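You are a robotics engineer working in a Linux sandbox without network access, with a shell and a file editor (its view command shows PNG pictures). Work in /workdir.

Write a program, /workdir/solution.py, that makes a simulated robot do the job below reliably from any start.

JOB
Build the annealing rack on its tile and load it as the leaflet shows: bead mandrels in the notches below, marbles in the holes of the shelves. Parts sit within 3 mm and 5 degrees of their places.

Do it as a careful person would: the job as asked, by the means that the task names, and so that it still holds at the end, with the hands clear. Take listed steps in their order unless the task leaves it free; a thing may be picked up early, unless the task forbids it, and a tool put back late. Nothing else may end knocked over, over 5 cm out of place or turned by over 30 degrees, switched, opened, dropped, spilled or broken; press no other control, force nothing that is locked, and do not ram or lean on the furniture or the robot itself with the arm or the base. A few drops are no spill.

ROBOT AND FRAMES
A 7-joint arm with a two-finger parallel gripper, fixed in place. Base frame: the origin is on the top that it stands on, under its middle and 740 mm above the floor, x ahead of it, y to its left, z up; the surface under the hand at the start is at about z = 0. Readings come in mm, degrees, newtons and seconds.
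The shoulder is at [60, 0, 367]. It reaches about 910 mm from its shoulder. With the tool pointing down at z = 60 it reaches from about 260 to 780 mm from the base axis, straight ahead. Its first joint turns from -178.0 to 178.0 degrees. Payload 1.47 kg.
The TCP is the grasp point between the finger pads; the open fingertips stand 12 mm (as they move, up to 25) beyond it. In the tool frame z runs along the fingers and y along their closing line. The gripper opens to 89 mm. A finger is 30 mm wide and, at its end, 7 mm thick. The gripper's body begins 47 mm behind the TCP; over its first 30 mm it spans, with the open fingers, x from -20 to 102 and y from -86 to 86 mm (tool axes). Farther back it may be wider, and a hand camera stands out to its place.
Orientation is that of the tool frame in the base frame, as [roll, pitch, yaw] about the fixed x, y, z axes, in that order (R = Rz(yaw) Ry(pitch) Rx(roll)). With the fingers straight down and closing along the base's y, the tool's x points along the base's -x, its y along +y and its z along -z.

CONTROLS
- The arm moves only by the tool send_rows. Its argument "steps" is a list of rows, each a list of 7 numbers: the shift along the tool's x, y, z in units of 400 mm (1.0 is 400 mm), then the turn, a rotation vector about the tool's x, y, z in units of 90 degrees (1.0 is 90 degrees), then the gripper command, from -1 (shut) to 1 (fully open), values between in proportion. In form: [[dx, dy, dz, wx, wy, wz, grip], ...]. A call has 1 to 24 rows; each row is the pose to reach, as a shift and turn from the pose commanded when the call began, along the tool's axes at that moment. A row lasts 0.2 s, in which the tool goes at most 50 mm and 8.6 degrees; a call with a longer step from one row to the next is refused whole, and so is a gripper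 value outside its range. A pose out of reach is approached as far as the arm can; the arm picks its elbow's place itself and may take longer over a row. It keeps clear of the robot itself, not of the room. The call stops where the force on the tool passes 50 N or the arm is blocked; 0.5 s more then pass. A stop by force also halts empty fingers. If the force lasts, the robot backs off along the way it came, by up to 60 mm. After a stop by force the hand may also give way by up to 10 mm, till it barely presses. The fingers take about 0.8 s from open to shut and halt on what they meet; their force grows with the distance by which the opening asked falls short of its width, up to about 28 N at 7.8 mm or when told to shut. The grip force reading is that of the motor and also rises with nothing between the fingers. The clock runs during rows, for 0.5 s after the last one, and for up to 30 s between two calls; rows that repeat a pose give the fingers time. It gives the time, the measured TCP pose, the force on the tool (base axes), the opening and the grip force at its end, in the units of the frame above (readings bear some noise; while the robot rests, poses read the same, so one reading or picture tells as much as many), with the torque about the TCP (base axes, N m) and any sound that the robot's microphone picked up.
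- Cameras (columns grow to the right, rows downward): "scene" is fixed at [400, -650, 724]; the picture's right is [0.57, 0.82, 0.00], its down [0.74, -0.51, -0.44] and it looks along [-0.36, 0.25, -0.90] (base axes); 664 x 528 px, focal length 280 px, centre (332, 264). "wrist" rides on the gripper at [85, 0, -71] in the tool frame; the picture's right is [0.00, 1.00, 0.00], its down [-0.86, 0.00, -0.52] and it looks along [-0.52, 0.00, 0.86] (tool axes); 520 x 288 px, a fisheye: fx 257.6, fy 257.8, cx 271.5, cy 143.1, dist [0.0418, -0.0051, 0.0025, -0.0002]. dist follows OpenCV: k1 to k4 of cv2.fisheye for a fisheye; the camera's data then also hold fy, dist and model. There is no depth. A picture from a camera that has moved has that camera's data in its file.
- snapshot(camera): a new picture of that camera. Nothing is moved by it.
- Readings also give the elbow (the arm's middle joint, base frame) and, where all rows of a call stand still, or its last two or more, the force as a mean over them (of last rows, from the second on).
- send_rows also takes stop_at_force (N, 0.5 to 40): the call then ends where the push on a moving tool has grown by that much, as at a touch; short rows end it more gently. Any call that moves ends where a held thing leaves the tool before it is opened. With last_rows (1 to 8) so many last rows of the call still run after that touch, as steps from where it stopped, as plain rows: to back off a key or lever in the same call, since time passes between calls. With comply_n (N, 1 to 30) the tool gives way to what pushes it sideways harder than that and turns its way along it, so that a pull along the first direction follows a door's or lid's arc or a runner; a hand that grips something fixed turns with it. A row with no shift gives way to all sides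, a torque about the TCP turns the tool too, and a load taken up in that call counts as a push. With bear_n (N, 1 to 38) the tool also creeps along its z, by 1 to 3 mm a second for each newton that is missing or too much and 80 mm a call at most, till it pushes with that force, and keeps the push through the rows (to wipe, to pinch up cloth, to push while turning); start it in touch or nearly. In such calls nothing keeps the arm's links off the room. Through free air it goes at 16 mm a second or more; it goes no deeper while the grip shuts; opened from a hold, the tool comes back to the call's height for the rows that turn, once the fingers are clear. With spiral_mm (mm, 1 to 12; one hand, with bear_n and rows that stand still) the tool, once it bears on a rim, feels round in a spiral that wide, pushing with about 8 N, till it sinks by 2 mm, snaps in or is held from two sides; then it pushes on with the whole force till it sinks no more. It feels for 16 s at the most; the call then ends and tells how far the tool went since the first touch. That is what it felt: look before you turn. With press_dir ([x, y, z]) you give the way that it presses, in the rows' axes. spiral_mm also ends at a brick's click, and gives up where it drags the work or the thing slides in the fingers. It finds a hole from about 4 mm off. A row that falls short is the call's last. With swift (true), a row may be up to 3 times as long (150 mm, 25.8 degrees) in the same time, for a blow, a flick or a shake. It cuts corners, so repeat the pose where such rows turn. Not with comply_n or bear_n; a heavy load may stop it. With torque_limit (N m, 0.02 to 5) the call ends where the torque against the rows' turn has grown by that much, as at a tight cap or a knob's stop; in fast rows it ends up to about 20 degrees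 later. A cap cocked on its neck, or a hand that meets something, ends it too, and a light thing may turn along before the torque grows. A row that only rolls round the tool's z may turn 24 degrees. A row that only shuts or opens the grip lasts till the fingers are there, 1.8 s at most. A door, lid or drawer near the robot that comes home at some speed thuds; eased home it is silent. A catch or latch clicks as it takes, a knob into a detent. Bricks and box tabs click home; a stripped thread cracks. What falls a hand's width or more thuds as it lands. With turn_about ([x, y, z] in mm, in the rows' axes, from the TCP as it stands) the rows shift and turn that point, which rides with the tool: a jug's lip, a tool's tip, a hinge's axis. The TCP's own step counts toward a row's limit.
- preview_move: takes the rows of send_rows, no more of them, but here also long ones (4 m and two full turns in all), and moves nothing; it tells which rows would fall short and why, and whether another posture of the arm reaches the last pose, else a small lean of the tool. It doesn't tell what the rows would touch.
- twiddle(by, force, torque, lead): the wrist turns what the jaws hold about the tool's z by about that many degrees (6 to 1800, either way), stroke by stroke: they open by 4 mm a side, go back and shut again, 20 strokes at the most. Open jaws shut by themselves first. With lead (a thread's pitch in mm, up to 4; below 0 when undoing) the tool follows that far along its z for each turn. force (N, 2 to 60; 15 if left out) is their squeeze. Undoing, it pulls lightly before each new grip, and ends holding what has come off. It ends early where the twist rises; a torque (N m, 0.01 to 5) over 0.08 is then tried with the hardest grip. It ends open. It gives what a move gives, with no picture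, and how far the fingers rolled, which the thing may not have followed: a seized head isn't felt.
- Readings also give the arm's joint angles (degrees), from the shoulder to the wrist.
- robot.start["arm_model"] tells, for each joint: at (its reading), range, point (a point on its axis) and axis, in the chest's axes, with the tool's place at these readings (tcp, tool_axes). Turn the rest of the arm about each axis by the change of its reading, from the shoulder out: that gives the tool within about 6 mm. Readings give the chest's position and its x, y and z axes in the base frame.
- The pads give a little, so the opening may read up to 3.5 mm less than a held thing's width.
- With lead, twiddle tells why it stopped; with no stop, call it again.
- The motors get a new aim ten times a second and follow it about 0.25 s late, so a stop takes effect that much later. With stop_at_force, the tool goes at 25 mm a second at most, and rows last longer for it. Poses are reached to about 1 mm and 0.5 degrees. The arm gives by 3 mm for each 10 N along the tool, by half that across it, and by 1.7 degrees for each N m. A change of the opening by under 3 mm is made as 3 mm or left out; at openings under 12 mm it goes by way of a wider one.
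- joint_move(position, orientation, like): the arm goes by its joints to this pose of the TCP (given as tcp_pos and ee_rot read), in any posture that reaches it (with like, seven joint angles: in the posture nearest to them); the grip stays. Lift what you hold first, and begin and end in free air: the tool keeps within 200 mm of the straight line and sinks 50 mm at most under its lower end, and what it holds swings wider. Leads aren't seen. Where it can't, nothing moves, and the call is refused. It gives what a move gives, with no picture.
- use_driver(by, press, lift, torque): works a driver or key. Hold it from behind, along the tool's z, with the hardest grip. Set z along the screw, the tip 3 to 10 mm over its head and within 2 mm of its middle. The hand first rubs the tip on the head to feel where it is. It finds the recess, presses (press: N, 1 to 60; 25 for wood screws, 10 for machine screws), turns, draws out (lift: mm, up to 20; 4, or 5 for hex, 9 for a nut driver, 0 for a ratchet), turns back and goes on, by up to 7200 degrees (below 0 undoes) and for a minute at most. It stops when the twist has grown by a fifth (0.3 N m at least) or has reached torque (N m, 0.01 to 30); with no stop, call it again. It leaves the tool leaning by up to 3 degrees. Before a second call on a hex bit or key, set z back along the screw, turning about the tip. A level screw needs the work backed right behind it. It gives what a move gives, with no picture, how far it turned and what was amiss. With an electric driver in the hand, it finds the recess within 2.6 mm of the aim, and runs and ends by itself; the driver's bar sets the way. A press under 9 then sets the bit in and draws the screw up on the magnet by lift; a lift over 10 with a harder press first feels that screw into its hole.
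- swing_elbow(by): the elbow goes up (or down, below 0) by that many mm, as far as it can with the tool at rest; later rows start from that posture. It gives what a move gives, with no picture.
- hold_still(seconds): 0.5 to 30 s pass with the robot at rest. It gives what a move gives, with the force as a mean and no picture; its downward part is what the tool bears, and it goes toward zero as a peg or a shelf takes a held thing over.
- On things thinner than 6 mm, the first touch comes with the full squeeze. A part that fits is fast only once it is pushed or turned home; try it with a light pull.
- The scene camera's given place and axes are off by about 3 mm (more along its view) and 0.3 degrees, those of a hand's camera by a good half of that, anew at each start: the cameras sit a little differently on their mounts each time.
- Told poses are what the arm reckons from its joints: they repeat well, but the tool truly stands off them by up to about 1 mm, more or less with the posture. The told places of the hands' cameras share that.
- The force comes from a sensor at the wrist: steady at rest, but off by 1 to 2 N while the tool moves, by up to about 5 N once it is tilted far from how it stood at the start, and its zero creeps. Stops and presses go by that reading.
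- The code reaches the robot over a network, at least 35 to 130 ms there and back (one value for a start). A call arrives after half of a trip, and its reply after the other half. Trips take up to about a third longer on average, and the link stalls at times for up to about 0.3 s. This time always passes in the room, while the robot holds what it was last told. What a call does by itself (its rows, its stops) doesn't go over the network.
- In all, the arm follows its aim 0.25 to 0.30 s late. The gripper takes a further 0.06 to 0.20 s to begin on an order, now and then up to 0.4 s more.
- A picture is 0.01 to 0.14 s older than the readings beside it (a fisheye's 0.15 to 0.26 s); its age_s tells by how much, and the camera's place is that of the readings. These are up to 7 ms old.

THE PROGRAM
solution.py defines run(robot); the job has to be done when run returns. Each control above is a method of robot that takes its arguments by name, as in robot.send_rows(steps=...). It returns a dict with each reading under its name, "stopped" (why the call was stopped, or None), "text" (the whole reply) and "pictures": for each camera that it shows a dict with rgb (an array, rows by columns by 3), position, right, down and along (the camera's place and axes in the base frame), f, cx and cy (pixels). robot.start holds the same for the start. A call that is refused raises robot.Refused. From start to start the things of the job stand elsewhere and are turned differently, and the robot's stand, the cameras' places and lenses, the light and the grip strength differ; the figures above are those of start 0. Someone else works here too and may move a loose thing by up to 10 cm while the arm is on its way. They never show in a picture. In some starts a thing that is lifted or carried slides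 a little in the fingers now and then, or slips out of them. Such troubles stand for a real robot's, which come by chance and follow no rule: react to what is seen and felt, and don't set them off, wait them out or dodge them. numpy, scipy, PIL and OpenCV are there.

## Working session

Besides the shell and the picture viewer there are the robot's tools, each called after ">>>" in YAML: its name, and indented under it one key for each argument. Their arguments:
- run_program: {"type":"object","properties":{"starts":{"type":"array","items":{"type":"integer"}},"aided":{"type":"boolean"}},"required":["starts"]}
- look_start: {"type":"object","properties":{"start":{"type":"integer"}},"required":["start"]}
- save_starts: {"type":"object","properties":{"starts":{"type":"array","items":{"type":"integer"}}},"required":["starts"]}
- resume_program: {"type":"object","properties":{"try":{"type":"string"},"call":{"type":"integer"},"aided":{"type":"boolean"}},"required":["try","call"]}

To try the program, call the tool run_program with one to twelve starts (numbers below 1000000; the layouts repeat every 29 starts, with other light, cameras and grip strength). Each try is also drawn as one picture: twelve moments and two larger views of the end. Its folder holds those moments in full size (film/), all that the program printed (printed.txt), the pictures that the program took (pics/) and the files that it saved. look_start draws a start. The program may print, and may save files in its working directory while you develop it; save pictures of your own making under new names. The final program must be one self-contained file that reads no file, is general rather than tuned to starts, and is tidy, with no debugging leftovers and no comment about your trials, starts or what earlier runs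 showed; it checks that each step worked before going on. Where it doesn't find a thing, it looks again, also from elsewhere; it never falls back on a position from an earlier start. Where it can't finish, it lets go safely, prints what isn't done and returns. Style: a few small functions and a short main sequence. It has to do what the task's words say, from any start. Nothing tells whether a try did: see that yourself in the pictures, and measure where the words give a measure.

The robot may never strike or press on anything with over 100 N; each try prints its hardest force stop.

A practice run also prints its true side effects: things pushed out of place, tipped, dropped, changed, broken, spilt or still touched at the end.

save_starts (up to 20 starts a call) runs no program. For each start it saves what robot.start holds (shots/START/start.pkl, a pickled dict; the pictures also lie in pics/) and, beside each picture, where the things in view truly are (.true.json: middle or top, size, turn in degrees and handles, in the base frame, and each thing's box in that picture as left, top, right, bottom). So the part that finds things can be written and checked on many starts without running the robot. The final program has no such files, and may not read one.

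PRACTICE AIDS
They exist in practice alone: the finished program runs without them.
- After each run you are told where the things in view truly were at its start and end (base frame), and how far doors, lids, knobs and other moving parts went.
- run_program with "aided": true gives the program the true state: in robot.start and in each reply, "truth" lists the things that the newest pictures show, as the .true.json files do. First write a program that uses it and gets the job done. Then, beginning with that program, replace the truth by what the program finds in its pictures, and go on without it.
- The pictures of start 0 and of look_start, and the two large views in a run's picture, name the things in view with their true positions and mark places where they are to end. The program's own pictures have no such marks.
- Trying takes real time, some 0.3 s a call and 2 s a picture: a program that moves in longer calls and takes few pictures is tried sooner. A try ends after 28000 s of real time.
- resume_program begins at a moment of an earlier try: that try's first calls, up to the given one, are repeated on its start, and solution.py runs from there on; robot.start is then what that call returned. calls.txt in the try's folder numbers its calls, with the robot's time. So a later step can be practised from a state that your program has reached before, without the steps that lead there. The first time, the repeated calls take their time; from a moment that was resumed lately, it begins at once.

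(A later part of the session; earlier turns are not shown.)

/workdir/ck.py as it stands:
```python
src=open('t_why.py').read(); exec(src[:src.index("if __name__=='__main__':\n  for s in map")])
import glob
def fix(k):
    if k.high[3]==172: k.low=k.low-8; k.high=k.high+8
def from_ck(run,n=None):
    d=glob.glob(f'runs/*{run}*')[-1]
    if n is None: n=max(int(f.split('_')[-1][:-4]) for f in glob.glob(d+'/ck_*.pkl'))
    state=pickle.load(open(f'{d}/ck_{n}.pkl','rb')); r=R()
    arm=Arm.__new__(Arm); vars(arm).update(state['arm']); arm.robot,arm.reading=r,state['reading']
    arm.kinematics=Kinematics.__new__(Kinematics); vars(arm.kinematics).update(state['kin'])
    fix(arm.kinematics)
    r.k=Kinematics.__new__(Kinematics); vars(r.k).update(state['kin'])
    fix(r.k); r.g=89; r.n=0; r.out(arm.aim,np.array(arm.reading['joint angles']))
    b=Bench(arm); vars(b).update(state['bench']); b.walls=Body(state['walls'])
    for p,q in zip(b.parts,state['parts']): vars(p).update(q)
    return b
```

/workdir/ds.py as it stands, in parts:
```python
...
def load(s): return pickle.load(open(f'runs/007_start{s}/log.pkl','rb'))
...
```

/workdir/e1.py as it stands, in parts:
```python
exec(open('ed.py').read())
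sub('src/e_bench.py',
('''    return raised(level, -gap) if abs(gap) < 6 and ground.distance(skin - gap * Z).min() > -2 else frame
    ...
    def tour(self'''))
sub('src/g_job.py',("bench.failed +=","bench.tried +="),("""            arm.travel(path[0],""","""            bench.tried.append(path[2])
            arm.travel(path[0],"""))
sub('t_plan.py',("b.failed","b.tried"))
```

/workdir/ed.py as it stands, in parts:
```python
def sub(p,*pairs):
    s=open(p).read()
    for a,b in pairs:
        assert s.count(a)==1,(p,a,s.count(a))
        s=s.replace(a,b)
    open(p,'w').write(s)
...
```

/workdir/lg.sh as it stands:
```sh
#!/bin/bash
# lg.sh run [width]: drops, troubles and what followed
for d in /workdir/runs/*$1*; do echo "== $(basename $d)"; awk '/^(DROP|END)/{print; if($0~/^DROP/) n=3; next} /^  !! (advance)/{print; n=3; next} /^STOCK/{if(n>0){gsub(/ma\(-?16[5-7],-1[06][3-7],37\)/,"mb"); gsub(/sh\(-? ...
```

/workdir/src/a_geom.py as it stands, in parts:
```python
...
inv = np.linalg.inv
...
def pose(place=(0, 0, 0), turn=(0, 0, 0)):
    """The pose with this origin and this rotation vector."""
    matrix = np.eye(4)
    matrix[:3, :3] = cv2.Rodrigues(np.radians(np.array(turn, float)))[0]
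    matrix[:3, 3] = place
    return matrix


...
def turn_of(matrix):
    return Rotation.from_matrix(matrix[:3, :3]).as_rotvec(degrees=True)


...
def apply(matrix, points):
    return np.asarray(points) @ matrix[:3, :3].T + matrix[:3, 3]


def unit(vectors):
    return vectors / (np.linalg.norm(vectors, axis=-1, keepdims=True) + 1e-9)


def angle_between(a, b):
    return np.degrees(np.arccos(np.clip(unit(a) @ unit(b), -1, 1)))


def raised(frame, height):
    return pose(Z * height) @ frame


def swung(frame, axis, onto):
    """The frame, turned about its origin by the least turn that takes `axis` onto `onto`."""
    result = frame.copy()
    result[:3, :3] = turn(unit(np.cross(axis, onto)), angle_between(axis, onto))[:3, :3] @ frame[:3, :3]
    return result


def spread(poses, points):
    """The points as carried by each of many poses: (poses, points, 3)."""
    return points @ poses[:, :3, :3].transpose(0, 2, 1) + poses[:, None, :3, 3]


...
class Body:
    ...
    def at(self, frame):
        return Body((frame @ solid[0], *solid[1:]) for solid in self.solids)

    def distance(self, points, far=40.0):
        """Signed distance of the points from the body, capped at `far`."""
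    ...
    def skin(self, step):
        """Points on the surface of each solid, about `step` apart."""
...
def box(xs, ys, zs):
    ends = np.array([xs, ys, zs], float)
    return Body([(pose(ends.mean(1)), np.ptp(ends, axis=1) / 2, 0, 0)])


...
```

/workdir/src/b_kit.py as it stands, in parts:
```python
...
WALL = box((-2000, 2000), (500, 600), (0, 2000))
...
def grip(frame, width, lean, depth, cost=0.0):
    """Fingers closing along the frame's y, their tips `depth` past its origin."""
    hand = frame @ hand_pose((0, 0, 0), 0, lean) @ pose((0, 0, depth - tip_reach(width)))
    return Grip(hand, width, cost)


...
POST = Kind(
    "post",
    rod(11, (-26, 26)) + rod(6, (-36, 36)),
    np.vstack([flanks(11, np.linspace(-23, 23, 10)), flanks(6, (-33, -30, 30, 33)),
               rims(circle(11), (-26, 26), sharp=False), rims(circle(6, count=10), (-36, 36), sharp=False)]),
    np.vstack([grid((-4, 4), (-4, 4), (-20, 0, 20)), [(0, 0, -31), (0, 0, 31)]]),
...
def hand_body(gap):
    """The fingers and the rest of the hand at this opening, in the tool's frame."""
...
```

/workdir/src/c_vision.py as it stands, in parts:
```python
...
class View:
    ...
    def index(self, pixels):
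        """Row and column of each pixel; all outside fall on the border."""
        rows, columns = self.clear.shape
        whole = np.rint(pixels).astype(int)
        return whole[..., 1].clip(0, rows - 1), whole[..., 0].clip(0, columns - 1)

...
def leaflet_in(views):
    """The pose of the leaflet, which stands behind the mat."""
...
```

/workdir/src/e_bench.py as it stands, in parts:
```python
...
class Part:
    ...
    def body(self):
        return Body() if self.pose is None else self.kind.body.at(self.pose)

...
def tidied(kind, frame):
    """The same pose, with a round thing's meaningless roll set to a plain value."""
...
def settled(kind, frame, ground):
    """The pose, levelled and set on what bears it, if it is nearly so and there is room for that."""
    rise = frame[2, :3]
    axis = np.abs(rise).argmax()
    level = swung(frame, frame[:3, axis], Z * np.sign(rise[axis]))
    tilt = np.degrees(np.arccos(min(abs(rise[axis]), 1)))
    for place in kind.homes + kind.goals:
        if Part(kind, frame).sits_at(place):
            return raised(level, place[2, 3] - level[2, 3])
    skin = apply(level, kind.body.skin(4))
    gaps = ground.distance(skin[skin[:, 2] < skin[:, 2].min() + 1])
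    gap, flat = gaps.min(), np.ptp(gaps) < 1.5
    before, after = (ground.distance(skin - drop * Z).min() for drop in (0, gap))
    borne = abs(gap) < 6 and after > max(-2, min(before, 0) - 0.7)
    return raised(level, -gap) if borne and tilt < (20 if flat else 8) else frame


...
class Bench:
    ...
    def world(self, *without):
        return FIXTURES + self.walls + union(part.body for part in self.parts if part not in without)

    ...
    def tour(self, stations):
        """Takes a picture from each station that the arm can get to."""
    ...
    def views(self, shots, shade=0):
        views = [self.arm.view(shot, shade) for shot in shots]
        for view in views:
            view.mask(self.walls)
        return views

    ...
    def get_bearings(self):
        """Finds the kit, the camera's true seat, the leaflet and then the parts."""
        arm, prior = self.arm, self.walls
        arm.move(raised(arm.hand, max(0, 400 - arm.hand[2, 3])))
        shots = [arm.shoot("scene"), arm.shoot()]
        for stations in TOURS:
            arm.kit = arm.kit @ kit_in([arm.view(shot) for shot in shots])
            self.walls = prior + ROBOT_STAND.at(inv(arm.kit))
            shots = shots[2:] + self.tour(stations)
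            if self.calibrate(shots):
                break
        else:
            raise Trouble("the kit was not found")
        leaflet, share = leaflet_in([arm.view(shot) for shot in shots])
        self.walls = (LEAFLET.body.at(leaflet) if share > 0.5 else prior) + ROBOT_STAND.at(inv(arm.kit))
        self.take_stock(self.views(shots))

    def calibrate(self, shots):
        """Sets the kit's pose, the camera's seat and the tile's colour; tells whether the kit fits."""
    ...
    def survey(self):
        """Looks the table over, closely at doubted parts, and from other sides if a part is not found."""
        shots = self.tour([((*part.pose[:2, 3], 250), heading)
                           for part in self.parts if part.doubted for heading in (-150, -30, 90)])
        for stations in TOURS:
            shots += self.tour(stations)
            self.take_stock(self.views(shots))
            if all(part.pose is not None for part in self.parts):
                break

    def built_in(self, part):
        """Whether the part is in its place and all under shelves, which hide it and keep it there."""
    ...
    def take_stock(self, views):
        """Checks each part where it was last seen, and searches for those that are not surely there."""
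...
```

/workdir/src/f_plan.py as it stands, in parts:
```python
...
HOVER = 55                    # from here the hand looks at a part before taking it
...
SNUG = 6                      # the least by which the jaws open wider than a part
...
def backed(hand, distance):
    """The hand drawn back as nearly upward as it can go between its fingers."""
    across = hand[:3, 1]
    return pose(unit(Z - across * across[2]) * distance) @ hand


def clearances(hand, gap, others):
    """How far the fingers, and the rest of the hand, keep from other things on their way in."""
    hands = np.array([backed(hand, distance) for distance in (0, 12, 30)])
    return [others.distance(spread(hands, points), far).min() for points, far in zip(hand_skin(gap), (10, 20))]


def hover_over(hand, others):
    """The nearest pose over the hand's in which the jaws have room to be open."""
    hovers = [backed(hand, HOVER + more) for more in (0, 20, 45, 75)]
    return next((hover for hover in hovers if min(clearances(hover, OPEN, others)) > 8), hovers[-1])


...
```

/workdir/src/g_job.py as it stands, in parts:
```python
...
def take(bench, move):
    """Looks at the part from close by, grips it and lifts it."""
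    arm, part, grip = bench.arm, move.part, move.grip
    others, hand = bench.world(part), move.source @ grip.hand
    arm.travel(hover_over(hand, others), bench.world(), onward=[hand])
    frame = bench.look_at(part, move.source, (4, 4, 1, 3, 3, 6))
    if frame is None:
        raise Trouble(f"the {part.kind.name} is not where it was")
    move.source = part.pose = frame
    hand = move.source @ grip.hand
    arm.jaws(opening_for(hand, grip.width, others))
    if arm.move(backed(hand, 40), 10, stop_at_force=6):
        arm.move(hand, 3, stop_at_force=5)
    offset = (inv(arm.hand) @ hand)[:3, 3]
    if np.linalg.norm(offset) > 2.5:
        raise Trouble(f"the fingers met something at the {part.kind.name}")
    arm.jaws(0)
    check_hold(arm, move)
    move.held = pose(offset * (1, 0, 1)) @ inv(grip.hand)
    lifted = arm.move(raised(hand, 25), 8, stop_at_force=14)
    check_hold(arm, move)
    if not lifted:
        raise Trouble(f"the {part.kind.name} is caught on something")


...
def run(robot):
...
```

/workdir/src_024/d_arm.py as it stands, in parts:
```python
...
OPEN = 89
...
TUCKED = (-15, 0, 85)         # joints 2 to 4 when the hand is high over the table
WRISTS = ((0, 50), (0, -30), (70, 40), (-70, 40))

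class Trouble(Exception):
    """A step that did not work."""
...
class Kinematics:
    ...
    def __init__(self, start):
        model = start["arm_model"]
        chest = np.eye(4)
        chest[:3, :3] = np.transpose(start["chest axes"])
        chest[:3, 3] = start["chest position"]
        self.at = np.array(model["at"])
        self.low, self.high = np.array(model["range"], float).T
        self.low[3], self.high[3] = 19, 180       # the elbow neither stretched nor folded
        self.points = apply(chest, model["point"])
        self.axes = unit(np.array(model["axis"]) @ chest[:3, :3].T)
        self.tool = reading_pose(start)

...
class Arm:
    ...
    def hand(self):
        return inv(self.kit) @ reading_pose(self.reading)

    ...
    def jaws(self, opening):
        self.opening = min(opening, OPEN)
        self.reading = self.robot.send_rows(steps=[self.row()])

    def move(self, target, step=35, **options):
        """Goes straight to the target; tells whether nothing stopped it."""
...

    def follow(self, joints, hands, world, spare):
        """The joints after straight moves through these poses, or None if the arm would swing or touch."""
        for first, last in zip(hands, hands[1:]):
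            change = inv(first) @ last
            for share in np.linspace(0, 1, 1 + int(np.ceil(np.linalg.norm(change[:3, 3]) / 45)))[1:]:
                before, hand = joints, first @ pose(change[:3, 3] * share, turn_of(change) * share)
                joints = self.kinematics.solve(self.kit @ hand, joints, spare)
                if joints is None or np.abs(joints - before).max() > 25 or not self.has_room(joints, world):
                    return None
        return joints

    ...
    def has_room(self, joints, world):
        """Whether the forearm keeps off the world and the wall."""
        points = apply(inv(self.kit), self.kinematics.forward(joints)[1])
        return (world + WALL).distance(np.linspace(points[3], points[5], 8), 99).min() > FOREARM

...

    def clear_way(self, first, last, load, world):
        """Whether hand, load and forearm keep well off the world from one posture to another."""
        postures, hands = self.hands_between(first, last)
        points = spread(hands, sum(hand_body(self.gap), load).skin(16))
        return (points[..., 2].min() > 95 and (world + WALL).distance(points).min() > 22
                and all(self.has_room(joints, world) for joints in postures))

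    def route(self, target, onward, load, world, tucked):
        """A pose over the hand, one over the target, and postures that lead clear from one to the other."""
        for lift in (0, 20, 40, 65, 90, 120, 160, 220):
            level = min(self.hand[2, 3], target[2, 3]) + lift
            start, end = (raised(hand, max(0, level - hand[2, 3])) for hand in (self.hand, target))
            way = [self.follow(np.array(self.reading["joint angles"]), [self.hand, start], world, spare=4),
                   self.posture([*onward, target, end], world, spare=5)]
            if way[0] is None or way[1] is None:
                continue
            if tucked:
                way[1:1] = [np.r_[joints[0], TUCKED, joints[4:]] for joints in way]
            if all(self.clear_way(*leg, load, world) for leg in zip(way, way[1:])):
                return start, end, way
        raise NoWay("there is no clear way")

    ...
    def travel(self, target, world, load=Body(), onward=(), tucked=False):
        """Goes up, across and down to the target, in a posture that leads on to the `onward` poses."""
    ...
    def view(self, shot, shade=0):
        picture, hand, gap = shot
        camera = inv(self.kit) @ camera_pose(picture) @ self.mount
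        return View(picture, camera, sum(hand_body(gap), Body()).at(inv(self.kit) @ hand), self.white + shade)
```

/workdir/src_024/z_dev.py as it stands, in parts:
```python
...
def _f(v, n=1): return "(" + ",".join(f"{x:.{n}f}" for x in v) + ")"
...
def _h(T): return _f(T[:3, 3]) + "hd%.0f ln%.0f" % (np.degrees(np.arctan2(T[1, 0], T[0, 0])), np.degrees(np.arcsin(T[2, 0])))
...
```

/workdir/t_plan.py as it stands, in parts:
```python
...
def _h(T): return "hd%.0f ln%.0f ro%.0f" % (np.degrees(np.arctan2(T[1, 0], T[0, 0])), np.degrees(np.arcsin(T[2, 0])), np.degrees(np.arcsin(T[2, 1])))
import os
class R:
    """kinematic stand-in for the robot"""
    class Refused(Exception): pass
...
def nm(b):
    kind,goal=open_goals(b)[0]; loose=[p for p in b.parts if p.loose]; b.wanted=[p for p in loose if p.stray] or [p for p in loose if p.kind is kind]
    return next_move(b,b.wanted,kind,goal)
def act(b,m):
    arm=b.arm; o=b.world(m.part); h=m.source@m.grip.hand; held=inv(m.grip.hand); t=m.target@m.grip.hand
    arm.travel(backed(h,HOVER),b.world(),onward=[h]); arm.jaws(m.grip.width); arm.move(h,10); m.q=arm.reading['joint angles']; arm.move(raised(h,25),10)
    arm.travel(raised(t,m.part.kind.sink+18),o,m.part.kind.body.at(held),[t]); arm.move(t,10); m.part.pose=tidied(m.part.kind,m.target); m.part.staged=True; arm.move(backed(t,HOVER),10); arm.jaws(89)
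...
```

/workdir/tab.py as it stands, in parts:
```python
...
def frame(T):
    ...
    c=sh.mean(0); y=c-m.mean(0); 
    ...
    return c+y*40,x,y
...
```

```bash
cd /workdir; for s in 93 98; do d=runs/025_start$s; n=$(grep -n "take the fingers met something at the marble" $d/log.txt | head -1 | cut -d: -f1); sed -n "$((n-8)),$((n+3))p" $d/log.txt | cut -c1-260; grep "^MOVE marble" $d/log.txt | cut -c1-150 | tail -17 | head -8; done
```

```text
MOVE marble (-166,-165,37) -> (36,-40,105) w 28 cost 4.7 (-162.5,-167.5,53.4)hd150 ln15 (36.0,-40.0,122.3)hd-150 ln0 cpu 64
    t766 move (-162.5,-167.5,108.4)hd150 ln15 err (0.0,0.1,-0.5) (0.2,-0.1,0.2) F (0.1,0.1,0.0) gap 88.4  
    t766 travel (-162.5,-167.5,108.4)hd150 ln15 via z108 [-57, 68, -3, 49, -13, 56, 68]
    shot 67
    locate marble (-165.6,-165.7,36.7) d (0.7,-0.4,-0.3) (-0.2,0.0,0.2) score 0.65 shot 67
    jaws 46 45.9 0.1 F (0.1,0.1,0.1)
    t769 move (-165.6,-165.7,94.0)hd150 ln-0 err (2.2,-0.7,5.9) (3.0,5.5,-0.0) F (0.2,0.1,0.0) gap 45.9  
    t772 move (-165.6,-165.7,54.0)hd150 ln-0 err (2.1,1.7,26.4) (3.1,5.6,-0.0) F (0.1,-0.1,0.1) gap 45.9  
  !! take the fingers met something at the marble
    t775 move (-165.6,-165.7,109.0)hd150 ln-0 err (7.3,-1.3,25.1) (3.0,5.5,-0.0) F (-0.2,-0.5,0.3) gap 45.9  
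    jaws 89 88.8 0.1 F (-0.1,-0.1,0.1)
  !! advance the fingers met something at the marble
MOVE marble (166,-105,37) -> (-36,-40,105) w 28 cost 2.2 (166.4,-105.0,54.0)hd-165 ln0 (-36.0,-40.0,122.3)hd-150 ln0 cpu 63
MOVE marble (-166,-165,37) -> (36,-40,105) w 28 cost 4.7 (-162.5,-167.5,53.4)hd150 ln15 (36.0,-40.0,122.3)hd-150 ln0 cpu 64
MOVE marble (-166,-165,37) -> (36,-40,105) w 28 cost 4.7 (-162.4,-167.1,53.4)hd150 ln15 (36.0,-40.0,122.3)hd-135 ln0 cpu 68
MOVE marble (-166,-165,37) -> (36,-40,105) w 28 cost 4.7 (-162.4,-167.3,53.4)hd150 ln15 (36.0,-40.0,122.3)hd-165 ln0 cpu 71
MOVE marble (-166,-165,37) -> (36,-40,105) w 28 cost 4.7 (-162.5,-167.1,53.4)hd150 ln15 (36.0,-40.0,122.3)hd-120 ln0 cpu 74
MOVE marble (-166,-165,37) -> (36,-40,105) w 28 cost 4.7 (-162.3,-167.0,53.4)hd150 ln15 (36.0,-40.0,122.3)hd180 ln0 cpu 78
MOVE marble (-166,-165,37) -> (36,-40,105) w 28 cost 4.6 (-161.7,-166.5,53.4)hd165 ln15 (36.0,-40.0,122.3)hd-105 ln0 cpu 82
MOVE marble (-166,-165,37) -> (36,-40,105) w 28 cost 4.7 (-162.2,-167.0,53.4)hd150 ln15 (36.0,-40.0,122.3)hd165 ln0 cpu 85
MOVE marble (-167,-165,37) -> (36,-40,105) w 28 cost 4.7 (-162.8,-167.2,53.4)hd150 ln15 (36.0,-40.0,122.3)hd-150 ln0 cpu 100
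    t780 move (-162.8,-167.2,108.4)hd150 ln15 err (-0.1,-0.1,0.1) (-0.1,0.0,0.3) F (0.5,0.8,0.2) gap 88.3  
    t780 travel (-162.8,-167.2,108.4)hd150 ln15 via z108 [-6, 70, -4, 46, -12, 59, 74]
    shot 72
    locate marble (-165.3,-165.0,36.8) d (1.3,-0.0,-0.2) (0.0,0.1,-0.2) score 0.63 shot 72
    jaws 46 45.6 0.1 F (0.4,0.6,0.5)
    t784 move (-165.3,-165.0,94.0)hd150 ln-0 err (2.5,0.3,6.0) (2.8,5.1,0.2) F (0.5,0.6,0.4) gap 45.6  
    t787 move (-165.3,-165.0,54.0)hd150 ln-0 err (2.4,2.7,20.5) (2.8,5.1,0.2) F (0.8,0.6,0.1) gap 45.6  
  !! take the fingers met something at the marble
    t790 move (-165.3,-165.0,109.0)hd150 ln-0 err (7.5,-0.2,19.8) (2.8,5.1,0.2) F (0.4,0.6,-0.1) gap 45.6  
    jaws 89 88.7 0.0 F (0.5,0.6,0.1)
  !! advance the fingers met something at the marble
MOVE marble (167,-165,37) -> (36,40,105) w 28 cost 2.2 (166.7,-165.2,54.0)hd-120 ln0 (36.0,40.0,122.3)hd-150 ln0 cpu 98
MOVE marble (166,-105,37) -> (-36,-40,105) w 28 cost 2.2 (166.3,-104.9,54.0)hd-165 ln0 (-36.0,-40.0,122.3)hd-150 ln0 cpu 99
MOVE marble (-167,-165,37) -> (36,-40,105) w 28 cost 4.7 (-162.8,-167.2,53.4)hd150 ln15 (36.0,-40.0,122.3)hd-150 ln0 cpu 100
MOVE marble (-166,-165,37) -> (36,-40,105) w 28 cost 4.7 (-162.6,-167.1,53.4)hd150 ln15 (36.0,-40.0,122.3)hd-135 ln0 cpu 104
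MOVE marble (-166,-165,37) -> (36,-40,105) w 28 cost 4.6 (-161.6,-166.2,53.4)hd165 ln15 (36.0,-40.0,122.3)hd-165 ln0 cpu 107
MOVE marble (-166,-165,37) -> (36,-40,105) w 28 cost 4.7 (-162.3,-167.2,53.4)hd150 ln15 (36.0,-40.0,122.3)hd-120 ln0 cpu 112
MOVE marble (-166,-165,37) -> (36,-40,105) w 28 cost 4.6 (-161.7,-166.1,53.4)hd165 ln15 (36.0,-40.0,122.3)hd180 ln0 cpu 115
MOVE marble (-166,-164,37) -> (36,-40,105) w 28 cost 4.7 (-162.2,-166.7,53.4)hd150 ln15 (36.0,-40.0,122.3)hd-105 ln0 cpu 120
```

```bash
cd /workdir && ./lg.sh 025_start115 200 | head -40; ./lg.sh 025_start100 200
```

```text
== 025_start115
  !! advance the fingers met something at the mandrel
STOCK re* re* ma* ma* ma* mh po(-148,90,50)t0 po(194,92,50)t0 po(57,-216,50)t0 po(144,-53,50)t0 sh sh mb mb mb mb
MOVE mandrel (70,-180,33) -> (54,0,46) w 20 cost 11.8 (70.3,-171.6,47.5)hd180 ln-0 (54.0,0.0,62.8)hd90 ln0 cpu 49
  !! advance the fingers met something at the mandrel
STOCK re* re* ma* ma* ma* mh po(-148,90,50)t0 po(194,92,50)t0 po(57,-216,50)t0 po(144,-53,50)t0 sh sh mb mb mb mb
MOVE mandrel (70,-180,33) -> (54,0,46) w 20 cost 14.3 (70.1,-171.4,47.5)hd179 ln-0 (58.3,-0.0,62.2)hd-90 ln-0 cpu 56
  !! advance the fingers met something at the mandrel
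STOCK re* re* ma* ma* ma* mh po(-148,90,50)t0 po(194,92,50)t0 po(57,-216,50)t0 po(144,-53,50)t0 sh sh mb mb mb mb
MOVE mandrel (70,-180,33) -> (54,0,46) w 20 cost 15.0 (70.2,-171.6,47.5)hd179 ln-0 (54.0,-0.0,62.8)hd-90 ln-0 cpu 63
  !! advance the fingers met something at the mandrel
STOCK re* re* ma* ma* ma* mh po(-148,90,50)t0 po(194,92,50)t0 po(57,-217,50)t0 po(144,-53,50)t0 sh sh mb mb mb mb
MOVE mandrel (70,-180,33) -> (54,0,46) w 20 cost 15.7 (70.1,-171.6,47.5)hd180 ln-0 (54.0,0.0,62.8)hd90 ln0 cpu 71
MOVE post (-148,90,50) -> (-91,40,56) w 22 cost 0.4 (-148.2,89.8,76.3)hd-165 ln-0 (-91.0,40.0,82.3)hd180 ln0 cpu 73
MOVE post (57,-217,50) -> (91,40,56) w 22 cost 0.4 (56.8,-216.6,76.3)hd-120 ln-0 (91.0,40.0,82.3)hd180 ln0 cpu 75
  !! advance the post is not where it was
STOCK re* re* ma* ma* ma* ma* po* po(194,92,50)t0 po? po(144,-53,50)t0 sh sh mb mb mb mb
STOCK re* re* ma* ma* ma* ma* po* po(194,92,50)t0 po? po(144,-53,50)t0 sh sh mb mb mb mb
MOVE post (144,-53,50) -> (91,40,56) w 22 cost 1.1 (144.1,-52.9,76.3)hd-135 ln0 (91.0,40.0,82.3)hd-165 ln0 cpu 169
MOVE post (194,92,50) -> (-91,-40,56) w 22 cost 3.3 (190.9,90.4,75.8)hd-150 ln-15 (-94.7,-40.0,81.8)hd180 ln-15 cpu 171
  !! advance no post is in sight
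STOCK re* re* ma* ma* ma* ma* po* po* po(120,177,29)t49 po* sh sh mb mb mb mb
MOVE post (120,177,29) -> (91,-40,56) w 22 cost 15.1 (100.9,172.4,46.0)hd-66 ln11 (91.0,-40.0,82.3)hd180 ln0 cpu 193
  !! advance the post is not where it was
STOCK re* re* ma* ma* ma* ma* po* po* po? po* sh sh mb mb mb mb
STOCK re* re* ma* ma* ma* ma* po* po* po? po* sh sh mb mb mb mb
  !! advance no post is in sight
STOCK re* re* ma* ma* ma* ma* po* po* po(-25,61,55)t58 po* sh sh mb mb mb mb
MOVE post (-25,61,55) -> (91,-40,56) w 22 cost 17.6 (-7.8,67.3,72.1)hd144 ln15 (84.1,-41.9,80.4)hd-165 ln-30 cpu 309
  !! advance the post is not where it was
STOCK re* re* ma* ma* ma* ma* po* po* po? po* sh sh mb mb mb mb
STOCK re* re* ma* ma* ma* ma* po* po* po? po* sh sh mb mb mb mb
  !! advance no post is in sight
STOCK re* re* ma* ma* ma* ma* po* po* po? po* sh sh mb mb mb mb
STOCK re* re* ma* ma* ma* ma* po* po* po? po* sh sh mb mb mb mb
  !! advance no post is in sight
STOCK re* re* ma* ma* ma* ma* po* po* po? po* sh sh mb mb mb mb
STOCK re* re* ma* ma* ma* ma* po* po* po? po* sh sh mb mb mb mb
  !! advance no post is in sight
STOCK re* re* ma* ma* ma* ma* po* po* po(-53,56,41)t90 po* sh sh mb mb mb mb
== 025_start100
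  !! advance the post is not where it was
STOCK re* re* ma* ma* ma* ma* po(88,145,13)t88 po(-117,-87,25)t90 po(150,112,36)t0 po(253,146,11)t90 sh sh mb mb mb mb
MOVE post (150,112,36) -> (-91,40,56) w 22 cost 1.9 (145.9,111.0,61.8)hd-165 ln-15 (-94.7,40.0,81.8)hd180 ln-15 cpu 88
MOVE post (88,145,13) -> (440,-170,36) w 22 cost 17.0 (89.1,124.7,32.7)hd94 ln37 (440.0,-190.3,56.2)hd-90 ln-55 cpu 89
MOVE post (440,-173,36) -> (91,40,56) w 22 cost 0.3 (439.9,-173.0,62.3)hd-90 ln0 (91.0,40.0,82.3)hd180 ln0 cpu 91
  !! advance the post did not stay where it was put
STOCK re* re* ma* ma* ma* ma* po* po(381,-171,36)t0 po* po(253,146,11)t90 sh sh mb mb mb mb
MOVE post (381,-171,36) -> (-91,-40,56) w 22 cost 0.4 (380.9,-171.2,62.3)hd-105 ln0 (-91.0,-40.0,82.3)hd180 ln0 cpu 130
MOVE post (253,146,11) -> (400,-170,10) w 22 cost 12.7 (245.5,129.8,34.5)hd-90 ln-14 (398.4,-186.4,34.8)hd-96 ln-15 cpu 141
  !! advance there is no clear way
END cpu 143
```

```bash
cd /workdir && d=runs/025_start115; n=$(grep -n "^MOVE mandrel (70,-180,33)" $d/log.txt | cut -d: -f1 | tr '\n' ' '); echo $n; n1=$(echo $n | cut -d' ' -f1); sed -n "$n1,$((n1+10))p" $d/log.txt | cut -c1-200; nl=$(echo $n | awk '{print $NF}'); sed -n "$nl,$((nl+14))p" $d/log.txt | cut -c1-200; n=$(grep -n "^MOVE post (57" $d/log.txt | cut -d: -f1); sed -n "$n,$((n+6))p" $d/log.txt | cut -c1-200
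```

```text
156 190 223 256 289
MOVE mandrel (70,-180,33) -> (54,0,46) w 20 cost 11.0 (70.1,-171.4,47.5)hd180 ln-0 (54.0,-0.0,62.8)hd-90 ln-0 cpu 42
    t241 move (18.7,0.5,135.2)hd-90 ln0 err (-0.3,0.0,0.2) (0.0,0.1,-0.0) F (-0.3,-0.2,-0.4) gap 88.7  
    t246 move (70.2,-143.9,95.2)hd180 ln-0 err (0.3,-0.0,0.1) (0.1,0.2,-0.1) F (-1.1,-0.1,0.2) gap 88.7  
    t246 travel (70.2,-143.9,95.2)hd180 ln-0 via z95 [-49, 21, 2, 137, 88, 21, -41]
    shot 23
    locate mandrel (69.9,-179.6,32.9) d (-0.1,0.2,-0.1) (-0.1,0.2,-0.4) score 0.56 shot 23
    jaws 26 25.9 0.0 F (-1.3,-0.1,0.2)
    t251 move (69.9,-179.6,89.8)hd179 ln-0 err (-0.4,-0.1,0.0) (0.1,-0.1,-0.0) F (0.3,-0.2,-0.3) gap 25.9  
    t254 move (69.9,-179.6,49.8)hd179 ln-0 err (-0.5,-0.1,9.6) (-0.1,-0.1,0.1) F (0.2,0.1,1.2) gap 25.9 STOP13 
  !! take the fingers met something at the mandrel
    t257 move (69.9,-179.6,114.4)hd179 ln-0 err (0.6,0.5,-0.5) (-0.0,-0.2,-0.0) F (0.0,-0.3,-0.5) gap 25.9  
MOVE mandrel (70,-180,33) -> (54,0,46) w 20 cost 15.7 (70.1,-171.6,47.5)hd180 ln-0 (54.0,0.0,62.8)hd90 ln0 cpu 71
    t522 move (70.2,-144.1,95.2)hd180 ln-0 err (0.2,-0.3,-0.9) (-0.2,-0.0,0.1) F (-1.1,-0.1,0.1) gap 88.4  
    t522 travel (70.2,-144.1,95.2)hd180 ln-0 via z95 [-50, 22, 3, 136, 88, 21, -41]
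    shot 63
    locate mandrel (69.9,-179.7,32.9) d (-0.3,0.3,-0.1) (-0.1,0.0,-0.3) score 0.59 shot 63
    jaws 26 25.6 0.1 F (-1.3,0.1,-0.0)
    t527 move (69.9,-179.7,89.8)hd180 ln-0 err (-0.6,0.2,-0.2) (-0.0,0.1,0.1) F (0.2,0.4,-0.1) gap 25.6  
    t530 move (69.9,-179.7,49.8)hd180 ln-0 err (0.3,-0.2,-0.9) (-0.0,-0.0,0.2) F (-0.1,-0.0,-0.4) gap 25.6  
    jaws 0 19.6 27.4 F (0.1,0.7,1.4)
    t533 move (69.9,-179.7,74.8)hd180 ln-0 err (0.0,-0.3,-0.1) (-0.1,-0.0,0.1) F (0.2,-0.1,-0.4) gap 19.6  
    t534 move (69.9,-179.9,139.7)hd180 ln-0 err (0.4,0.3,-0.3) (0.1,-0.0,0.1) F (-0.1,0.1,-0.8) gap 19.6  
    t539 move (54.0,-0.3,91.9)hd90 ln0 err (0.5,0.2,-0.1) (-0.0,-0.0,0.0) F (-0.1,-0.0,-0.5) gap 19.6  
    t539 travel (54.0,-0.3,91.9)hd90 ln0 via z92 [-63, 14, 0, 147, 0, 19, 118]
    shot 64
    locate-held mandrel (54.6,0.2,76.1) d (0.1,0.0,0.1) (0.1,-0.0,-0.2) score 0.00 shot 64
MOVE post (57,-217,50) -> (91,40,56) w 22 cost 0.4 (56.8,-216.6,76.3)hd-120 ln-0 (91.0,40.0,82.3)hd180 ln0 cpu 75
    t591 travel (56.8,-216.6,131.3)hd-120 ln-0 via z131 [-40, 26, -1, 117, 0, 37, -10]
    shot 69
    locate post (56.3,-216.8,50.0) d (-0.4,-0.2,-0.0) (0.6,-0.4,-0.1) score 0.00 shot 69
  !! take the post is not where it was
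    t595 move (56.8,-216.6,186.3)hd-120 ln0 err (0.4,0.1,-0.3) (0.2,-0.1,-0.3) F (-0.2,-0.1,-0.4) gap 88.7  
    jaws 89 88.7 0.1 F (-0.2,-0.1,-0.1)
```

```bash
cd /workdir && d=runs/025_start100; tail -42 $d/log.txt | cut -c1-200; grep -B6 -A1 -E "take the post is not|put the post did not" $d/log.txt | cut -c1-180
```

```text
    shot 59
    locate post (-91.5,-39.6,56.3) d (-0.5,0.4,0.3) (-0.3,-1.2,0.1) score 0.51 shot 59
CK 368
MOVE post (253,146,11) -> (400,-170,10) w 22 cost 12.7 (245.5,129.8,34.5)hd-90 ln-14 (398.4,-186.4,34.8)hd-96 ln-15 cpu 141
    t664 move (231.3,130.8,87.6)hd-90 ln-14 err (-0.0,0.0,0.2) (0.0,0.0,-0.2) F (0.6,-0.5,-0.2) gap 88.9  
    t664 travel (231.3,130.8,87.6)hd-90 ln-14 via z88 [-20, -2, 0, 170, -11, 34, -52]
    shot 60
    locate post (252.0,147.7,10.4) d (-0.9,1.8,-0.6) (-2.2,0.3,1.3) score 0.57 shot 60
    jaws 40 40.0 0.2 F (0.4,-0.6,-0.2)
    t669 move (251.3,131.2,75.3)hd-92 ln-15 err (-0.3,0.3,0.5) (-0.0,0.0,-0.2) F (0.2,-0.6,-0.4) gap 40.0  
    t672 move (251.3,131.2,35.3)hd-92 ln-15 err (-0.1,0.4,0.8) (-0.0,-0.1,-0.2) F (0.3,-0.6,-0.3) gap 40.0  
    jaws 0 21.6 28.1 F (0.6,-0.4,0.9)
    t675 move (251.3,131.2,60.3)hd-92 ln-15 err (0.1,0.1,0.1) (-0.0,-0.1,-0.2) F (0.3,-0.4,-0.6) gap 21.6  
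  !! travel there is no clear way
  !! travel there is no clear way
  !! put there is no clear way
    jaws 0 21.6 27.3 F (0.4,-0.6,-0.6)
    t677 move (251.3,131.5,61.2)hd-92 ln-15 err (-0.2,-0.3,0.2) (-0.0,-0.1,-0.2) F (0.3,-0.4,-0.6) gap 21.6  
    t681 move (251.3,131.5,17.2)hd-92 ln-15 err (0.2,-0.4,18.7) (-0.0,-0.1,-0.2) F (0.1,-0.6,-0.6) gap 21.6 STOP16 
    t682 move (251.3,131.4,34.7)hd-92 ln-15 err (0.2,-0.3,1.1) (-0.0,-0.1,-0.2) F (0.5,-0.1,3.9) gap 21.6  
    lowered -0.4 F (0.5,-0.1,3.9)
    jaws 40 39.6 0.1 F (0.2,-0.4,-0.4)
    t686 move (251.3,131.4,89.7)hd-92 ln-15 err (-0.5,0.6,-0.3) (0.0,0.2,-0.1) F (0.1,-0.5,-0.3) gap 39.6  
    jaws 89 88.6 0.0 F (0.4,-0.5,-0.2)
  !! advance there is no clear way
  !! travel there is no clear way
  !! travel there is no clear way
  !! travel there is no clear way
  !! travel there is no clear way
  !! travel there is no clear way
  !! travel there is no clear way
  !! travel there is no clear way
  !! travel there is no clear way
  !! travel there is no clear way
  !! travel there is no clear way
  !! travel there is no clear way
  !! travel there is no clear way
  !! travel there is no clear way
  !! travel there is no clear way
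  !! travel there is no clear way
  !! travel there is no clear way
END cpu 143
    locate mandrel (53.0,-0.9,45.9) d (-1.0,-0.9,-0.1) (2.6,-0.1,0.4) score 0.61 shot 25
CK 179
MOVE post (-79,-92,50) -> (-91,40,56) w 22 cost 0.3 (-79.3,-92.1,76.3)hd-150 ln-0 (-91.0,40.0,82.3)hd180 ln0 cpu 53
    t294 travel (-79.3,-92.1,131.3)hd-150 ln-0 via z131 [-14, 32, 0, 108, 0, 40, 1]
    shot 26
    locate post (-78.0,-92.3,50.0) d (1.3,-0.2,0.0) (0.0,0.4,-0.2) score 0.01 shot 26
  !! take the post is not where it was
    t298 move (-79.3,-92.1,186.3)hd-150 ln0 err (-0.3,-0.0,0.9) (-0.0,0.0,0.0) F (0.1,-0.0,-0.3) gap 88.6  
--
    lowered 0.3 F (0.2,-0.2,5.5)
    jaws 40 39.6 0.0 F (0.6,-0.1,0.1)
    t529 move (377.0,-190.9,114.1)hd-98 ln-45 err (0.0,0.2,-0.1) (0.3,0.2,-0.1) F (0.4,-0.1,-0.1) gap 39.6  
    jaws 89 88.9 0.0 F (0.5,0.1,-0.1)
    shot 47
    locate post (379.9,-171.1,35.8) d (-0.1,-1.1,-0.2) (2.5,-0.3,0.1) score 0.28 shot 47
  !! put the post did not stay where it was put
    t534 move (377.0,-190.9,169.1)hd-98 ln-45 err (-0.2,0.4,-0.4) (0.1,-0.3,-0.1) F (0.7,0.1,-0.3) gap 88.9  
```

```bash
cd /workdir && export OMP_NUM_THREADS=1 OPENBLAS_NUM_THREADS=1 && python - <<'E'
import pickle,cv2,numpy as np
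def row(run,ns):
    S=pickle.load(open(f'runs/{run}/shots.pkl','rb')); out=[]
    for n in ns:
        im=S[n]['shot'][0]['rgb'][...,::-1].copy(); cv2.putText(im,f'{run[4:]} #{n}',(5,20),0,0.6,(0,255,255),2); out.append(im)
    return np.hstack(out)
cv2.imwrite('v/a.png',np.vstack([row('025_start115',(23,63,69)),row('025_start100',(23,26,60))]))
E
grep -A9 "^MOVE mandrel (-70,-130" runs/025_start100/log.txt | cut -c1-170
cat > /tmp/q.py <<'E'
exec(open('ck.py').read())
b=from_ck('025_start100',368); arm=b.arm
m=nm(b); h=m.source@m.grip.hand
print(_f(h[:3,3]),_h(h), 'base',_f(inv(arm.kit)[:3,3]))
arm.travel(hover_over(h,b.world(m.part)),b.world(),onward=[h]); print(_f(arm.reading['joint angles']))
fr=pose((252,147.7,10.4))@pose(turn=(-2.2,0.3,1.3))@pose(-m.source[:3,3])@m.source
for name,f in (('planned',m.source),('seen',fr),('settled',settled(POST,fr,b.world(m.part)))):
    h=f@m.grip.hand; arm.move(h,10); arm.move(raised(h,25),10); q=np.array(arm.reading['joint angles']); print(name,_f(h[:3,3]),_h(h),_f(q))
    w=b.world(m.part); load=POST.body.at(inv(m.grip.hand))
    for lift in (0,20,40,65,90,120,160,220):
        st=raised(arm.hand,lift); j=arm.follow(q,[arm.hand,st],w,4)
        pts=apply(st,sum(hand_body(22),load).skin(16))
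        print('  ',lift,None if j is None else _f(j),'z%.0f d%.0f'%(pts[:,2].min(),(w+WALL).distance(pts).min()))
E
python /tmp/q.py
```

```text
MOVE mandrel (-70,-130,33) -> (54,0,46) w 20 cost 9.4 (-70.4,-138.4,47.5)hd180 ln0 (54.0,-0.0,62.8)hd-90 ln-0 cpu 52
    t252 move (17.7,-0.1,135.2)hd-90 ln1 err (0.1,0.1,0.1) (-0.0,0.0,0.0) F (-0.1,0.0,-0.1) gap 88.6  
    t258 move (-70.5,-165.9,95.2)hd180 ln0 err (-0.4,-0.3,-0.2) (0.1,0.1,0.2) F (0.0,0.1,-0.4) gap 88.6  
    t258 travel (-70.5,-165.9,95.2)hd180 ln0 via z95 [3, 59, -4, 66, -18, 78, 53]
    shot 23
    locate mandrel (-69.0,-129.2,33.1) d (1.3,0.8,0.1) (-0.0,0.4,1.5) score 0.57 shot 23
    jaws 26 26.3 0.1 F (0.1,-0.1,-0.1)
    t263 move (-69.0,-129.2,89.8)hd-179 ln-0 err (0.4,0.2,-0.4) (0.2,0.0,-0.2) F (0.0,0.1,-0.1) gap 26.3  
    t266 move (-69.0,-129.2,49.8)hd-179 ln-0 err (0.3,-0.4,-0.4) (0.2,0.0,-0.2) F (-0.1,0.0,0.0) gap 26.3  
    jaws 0 20.2 27.8 F (-0.2,-0.1,0.1)
(245,130,34) hd-90 ln-14 ro-15 base (440,237,-0)
(-20,-2,0,169,-11,34,-53)
planned (245,130,34) hd-90 ln-14 ro-15 (-20,6,1,171,-14,25,-49)
   0 (-20,6,1,171,-14,25,-49) z25 d8
   20 (-19,-1,1,172,-10,31,-51) z45 d9
   40 (-19,-8,1,172,-8,37,-53) z65 d15
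   65 (-18,-16,1,172,-6,45,-54) z90 d22
   90 (-17,-23,1,171,-5,52,-55) z115 d33
   120 (-17,-30,1,170,-5,61,-56) z145 d40
   160 (-17,-37,1,166,-4,72,-57) z185 d40
   220 (-17,-43,2,159,-4,85,-58) z245 d40
seen (245,132,35) hd-89 ln-12 ro-15 (-22,5,1,172,-13,23,-52)
   0 (-22,5,1,172,-13,23,-52) z24 d6
   20 (-21,-3,1,173,-9,29,-55) z44 d7
   40 None z64 d12
   65 None z89 d19
   90 None z114 d30
   120 None z144 d40
   160 None z184 d40
   220 None z244 d40
settled (251,131,35) hd-92 ln-15 ro0 (-18,2,-5,177,-60,16,-6)
   0 None z25 d6
   20 None z45 d8
   40 None z65 d12
   65 None z90 d20
   90 None z115 d31
   120 None z145 d38
   160 None z185 d38
   220 None z245 d38
```

View /workdir/v/a.png

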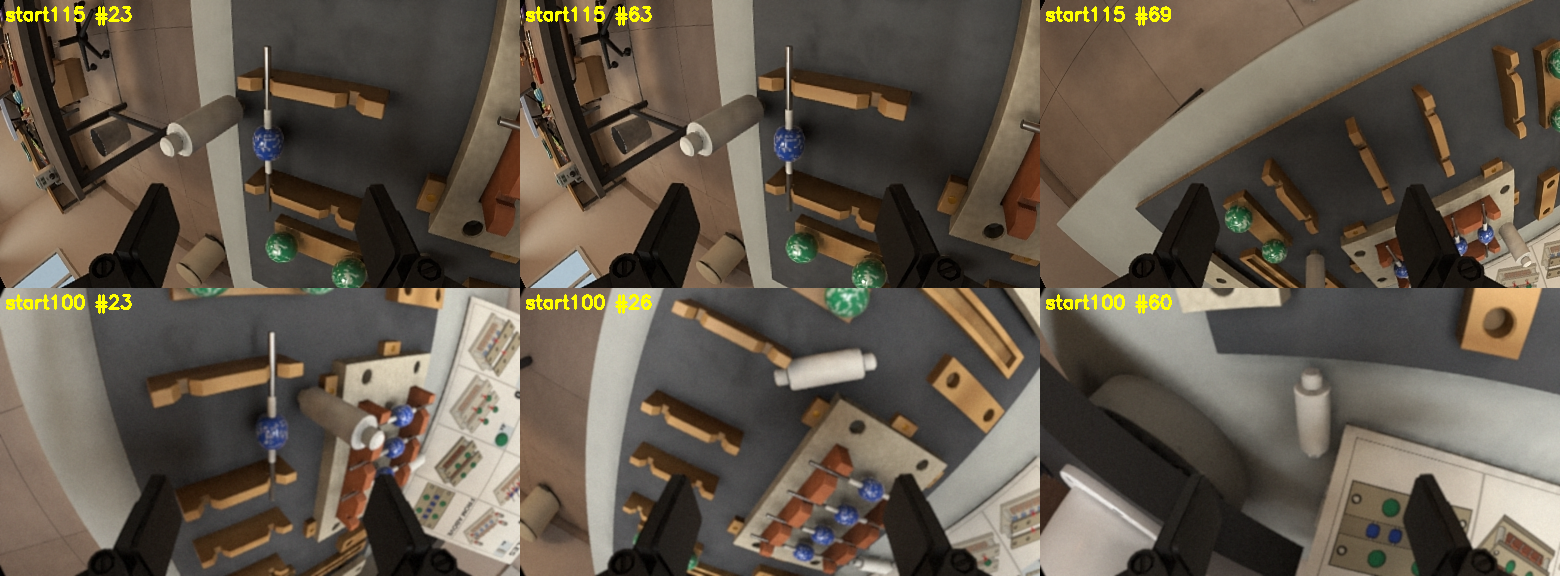

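```bash
cd /workdir && export OMP_NUM_THREADS=1 OPENBLAS_NUM_THREADS=1 && python - <<'E'
from ed import *
import pickle
print(pickle.load(open('shots/0/start.pkl','rb'))['arm_model']['range'])
sub('src/e_bench.py',
("""    \"\"\"The pose, levelled and set on what bears it, if it is nearly so and there is room for that.\"\"\"
    rise = frame[2, :3]
    axis = np.abs(rise).argmax()
    level = swung(frame, frame[:3, axis], Z * np.sign(rise[axis]))
    tilt = np.degrees(np.arccos(min(abs(rise[axis]), 1)))
""","""    \"\"\"The pose, levelled and set on what bears it if it is nearly so; a round thing keeps its roll.\"\"\"
    axes = tidied(kind, frame)[:3, :3].T
    upmost = max([*axes, *-axes], key=lambda axis: axis[2])
    level, tilt = swung(frame, upmost, Z), angle_between(upmost, Z)
"""),
("""            shots += self.tour(stations)
            self.take_stock(self.views(shots))
""","""            shots += self.tour(stations)
            if not shots:
                self.arm.rise(250)
                raise Trouble("there was no way to look around")
            self.take_stock(self.views(shots))
"""),
("""        arm.move(raised(arm.hand, max(0, 400 - arm.hand[2, 3])))
""","""        arm.rise(400)
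"""),
("""            shots = shots[2:] + self.tour(stations)
            if self.calibrate(shots):
""","""            shots += self.tour(stations)
            if shots[2:] and self.calibrate(shots[2:]):
"""),
("""        leaflet, share = leaflet_in([arm.view(shot) for shot in shots])
""","""        leaflet, share = leaflet_in([arm.view(shot) for shot in shots[2:]])
"""),
("""        self.take_stock(self.views(shots))

    def calibrate""","""        self.take_stock(self.views(shots[2:]))

    def calibrate"""))
sub('src/d_arm.py',
("""    def follow(self, joints,""","""    def rise(self, level):
        self.move(raised(self.hand, max(0, level - self.hand[2, 3])))

    def follow(self, joints,"""),
("""        for lift in (0, 20, 40, 65, 90, 120, 160, 220):
            level = min(self.hand[2, 3], target[2, 3]) + lift
            start, end = (raised(hand, max(0, level - hand[2, 3])) for hand in (self.hand, target))
""","""        outward = unit((self.hand - inv(self.kit))[:3, 3] * (1, 1, 0))
        for slant, lift in itertools.product(SLANTS, LIFTS):
            level = min(self.hand[2, 3], target[2, 3]) + lift
            start = pose((Z + slant * outward) * max(0, level - self.hand[2, 3])) @ self.hand
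            end = raised(target, max(0, level - target[2, 3]))
            if slant and self.room(np.linspace(self.hand, start, 12)[1:], load, world) < 2:
                continue
"""),
("""        points = spread(hands, sum(hand_body(self.gap), load).skin(16))
        return (points[..., 2].min() > 95 and (world + WALL).distance(points).min() > 22
                and all(self.has_room(joints, world) for joints in postures))
""","""        return self.room(hands, load, world + LOW_AIR) > 22 and all(self.has_room(joints, world) for joints in postures)
"""),
("""    def clear_way(self""","""    def room(self, hands, load, world):
        \"\"\"How far the hand and its load keep from the world and the wall in these poses.\"\"\"
        return (world + WALL).distance(spread(hands, sum(hand_body(self.gap), load).skin(16))).min()

    def clear_way(self"""),
("""WRISTS = (""","""LOW_AIR = box((-2000, 2000), (-2000, 2000), (-2000, 73))      # where unseen parts may stand
LIFTS = (0, 20, 40, 65, 90, 120, 160, 220)
SLANTS = (0, 0.3, -0.3)       # how far the hand goes outward for each mm that it rises
WRISTS = ("""))
sub('src/g_job.py',
("""    hand = move.source @ grip.hand
    arm.jaws(opening_for""","""    hand = move.source @ grip.hand
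    if min(clearances(hand, min(grip.width + SNUG, OPEN), others)) < -1:
        raise Trouble(f"the {part.kind.name} is nearer to something than it seemed")
    arm.jaws(opening_for"""))
sub('t_plan.py',
("""    arm.travel(backed(h,HOVER),b.world(),onward=[h]); arm.jaws(m.grip.width); arm.move(h,10)""",
"""    arm.travel(hover_over(h,o),b.world(),onward=[h])
    f=pose(m.source[:3,3]+RNG.normal(size=3)*(1,1,.3),RNG.normal(size=3)*1.2)@pose(-m.source[:3,3])@m.source; f=settled(m.part.kind,f,o); h0,h=h,f@m.grip.hand
    if np.linalg.norm(turn_of(h@inv(h0)))>6 or np.linalg.norm((h-h0)[:3,3])>5: print('      LOOK JUMP',m.part.kind.name,_f(turn_of(h@inv(h0))),_f((h-h0)[:3,3]))
    c=min(clearances(h,min(m.grip.width+SNUG,OPEN),o))
    if c<-1: print('      TIGHT',m.part.kind.name,'%.1f'%c)
    arm.jaws(m.grip.width); arm.move(h,10)"""),
("import os\n","import os\nRNG=np.random.default_rng(int(os.environ.get('SEED',0)))\n"))
E
./mk.sh; sed -n '/def get_bearings/,/def calibrate/p' src/e_bench.py; awk 'length>120' src/[a-g]_*.py; python /tmp/q.py | head -3
cat > /tmp/q2.py <<'E'
exec(open('ck.py').read())
for trial in range(8):
    b=from_ck('025_start100',368); arm=b.arm
    if trial==0: m0=nm(b)
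    m=m0; part=b.parts[[p.pose is not None and np.allclose(p.pose[:3,3],m.source[:3,3]) for p in b.parts].index(True)]; m.part=part
    try: act(b,m); print('ok',_f(m.q))
    except Trouble as e: print('!!',e,_f(m.q))
E
python /tmp/q2.py
```

```text
[[-175.0, 175.0], [-116.0, 118.0], [-175.0, 175.0], [-3.0, 181.0], [-175.0, 175.0], [-95.0, 178.0], [-175.0, 175.0]]
1734 solution.py
    def get_bearings(self):
        """Finds the kit, the camera's true seat, the leaflet and then the parts."""
        arm, prior = self.arm, self.walls
        arm.rise(400)
        shots = [arm.shoot("scene"), arm.shoot()]
        for stations in TOURS:
            arm.kit = arm.kit @ kit_in([arm.view(shot) for shot in shots])
            self.walls = prior + ROBOT_STAND.at(inv(arm.kit))
            shots += self.tour(stations)
            if shots[2:] and self.calibrate(shots[2:]):
                break
        else:
            raise Trouble("the kit was not found")
        leaflet, share = leaflet_in([arm.view(shot) for shot in shots[2:]])
        self.walls = (LEAFLET.body.at(leaflet) if share > 0.5 else prior) + ROBOT_STAND.at(inv(arm.kit))
        self.take_stock(self.views(shots[2:]))

    def calibrate(self, shots):
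(245,130,34) hd-90 ln-14 ro-15 base (440,237,-0)
(-20,-2,0,169,-11,34,-53)
planned (245,130,34) hd-90 ln-14 ro-15 (-20,6,1,171,-14,25,-49)
ok (-20,14,-1,168,-19,19,-45)
ok (-20,14,-1,168,-18,19,-46)
ok (-20,15,-1,168,-18,19,-46)
ok (-20,14,-1,168,-19,19,-46)
ok (-20,14,-1,168,-19,19,-45)
ok (-20,14,-1,169,-21,18,-43)
ok (-20,15,-0,168,-18,20,-47)
ok (-20,14,-2,170,-28,17,-38)
```

```bash
cd /workdir && export OMP_NUM_THREADS=1 OPENBLAS_NUM_THREADS=1; (python t_plan.py $(seq 0 2 28) > p0.txt 2>&1 & python t_plan.py $(seq 1 2 27) > p1.txt 2>&1; wait); grep -hE "^S|JUMP|TIGHT|!!|out of reach|Error" p0.txt p1.txt | cut -c1-170 | tr '\n' ';'
```

```text
S 0;S 2;S 4;S 6;S 8;      row out of reach (-57,83,0,23,0,74,4);      row out of reach (-57,83,0,23,0,74,4);      row out of reach (-57,83,0,23,0,74,4);      row out of reach (-57,83,0,23,0,74,4);      row out of reach (-57,83,0,23,0,74,4);      row out of reach (-57,83,0,23,0,74,4);S 10;S 12;S 14;S 16;  !! none;S 18;S 20;S 22;S 24;S 26;S 28;S 1;S 3;S 5;S 7;S 9;S 11;S 13;S 15;S 17;S 19;S 21;S 23;S 25;S 27;
```

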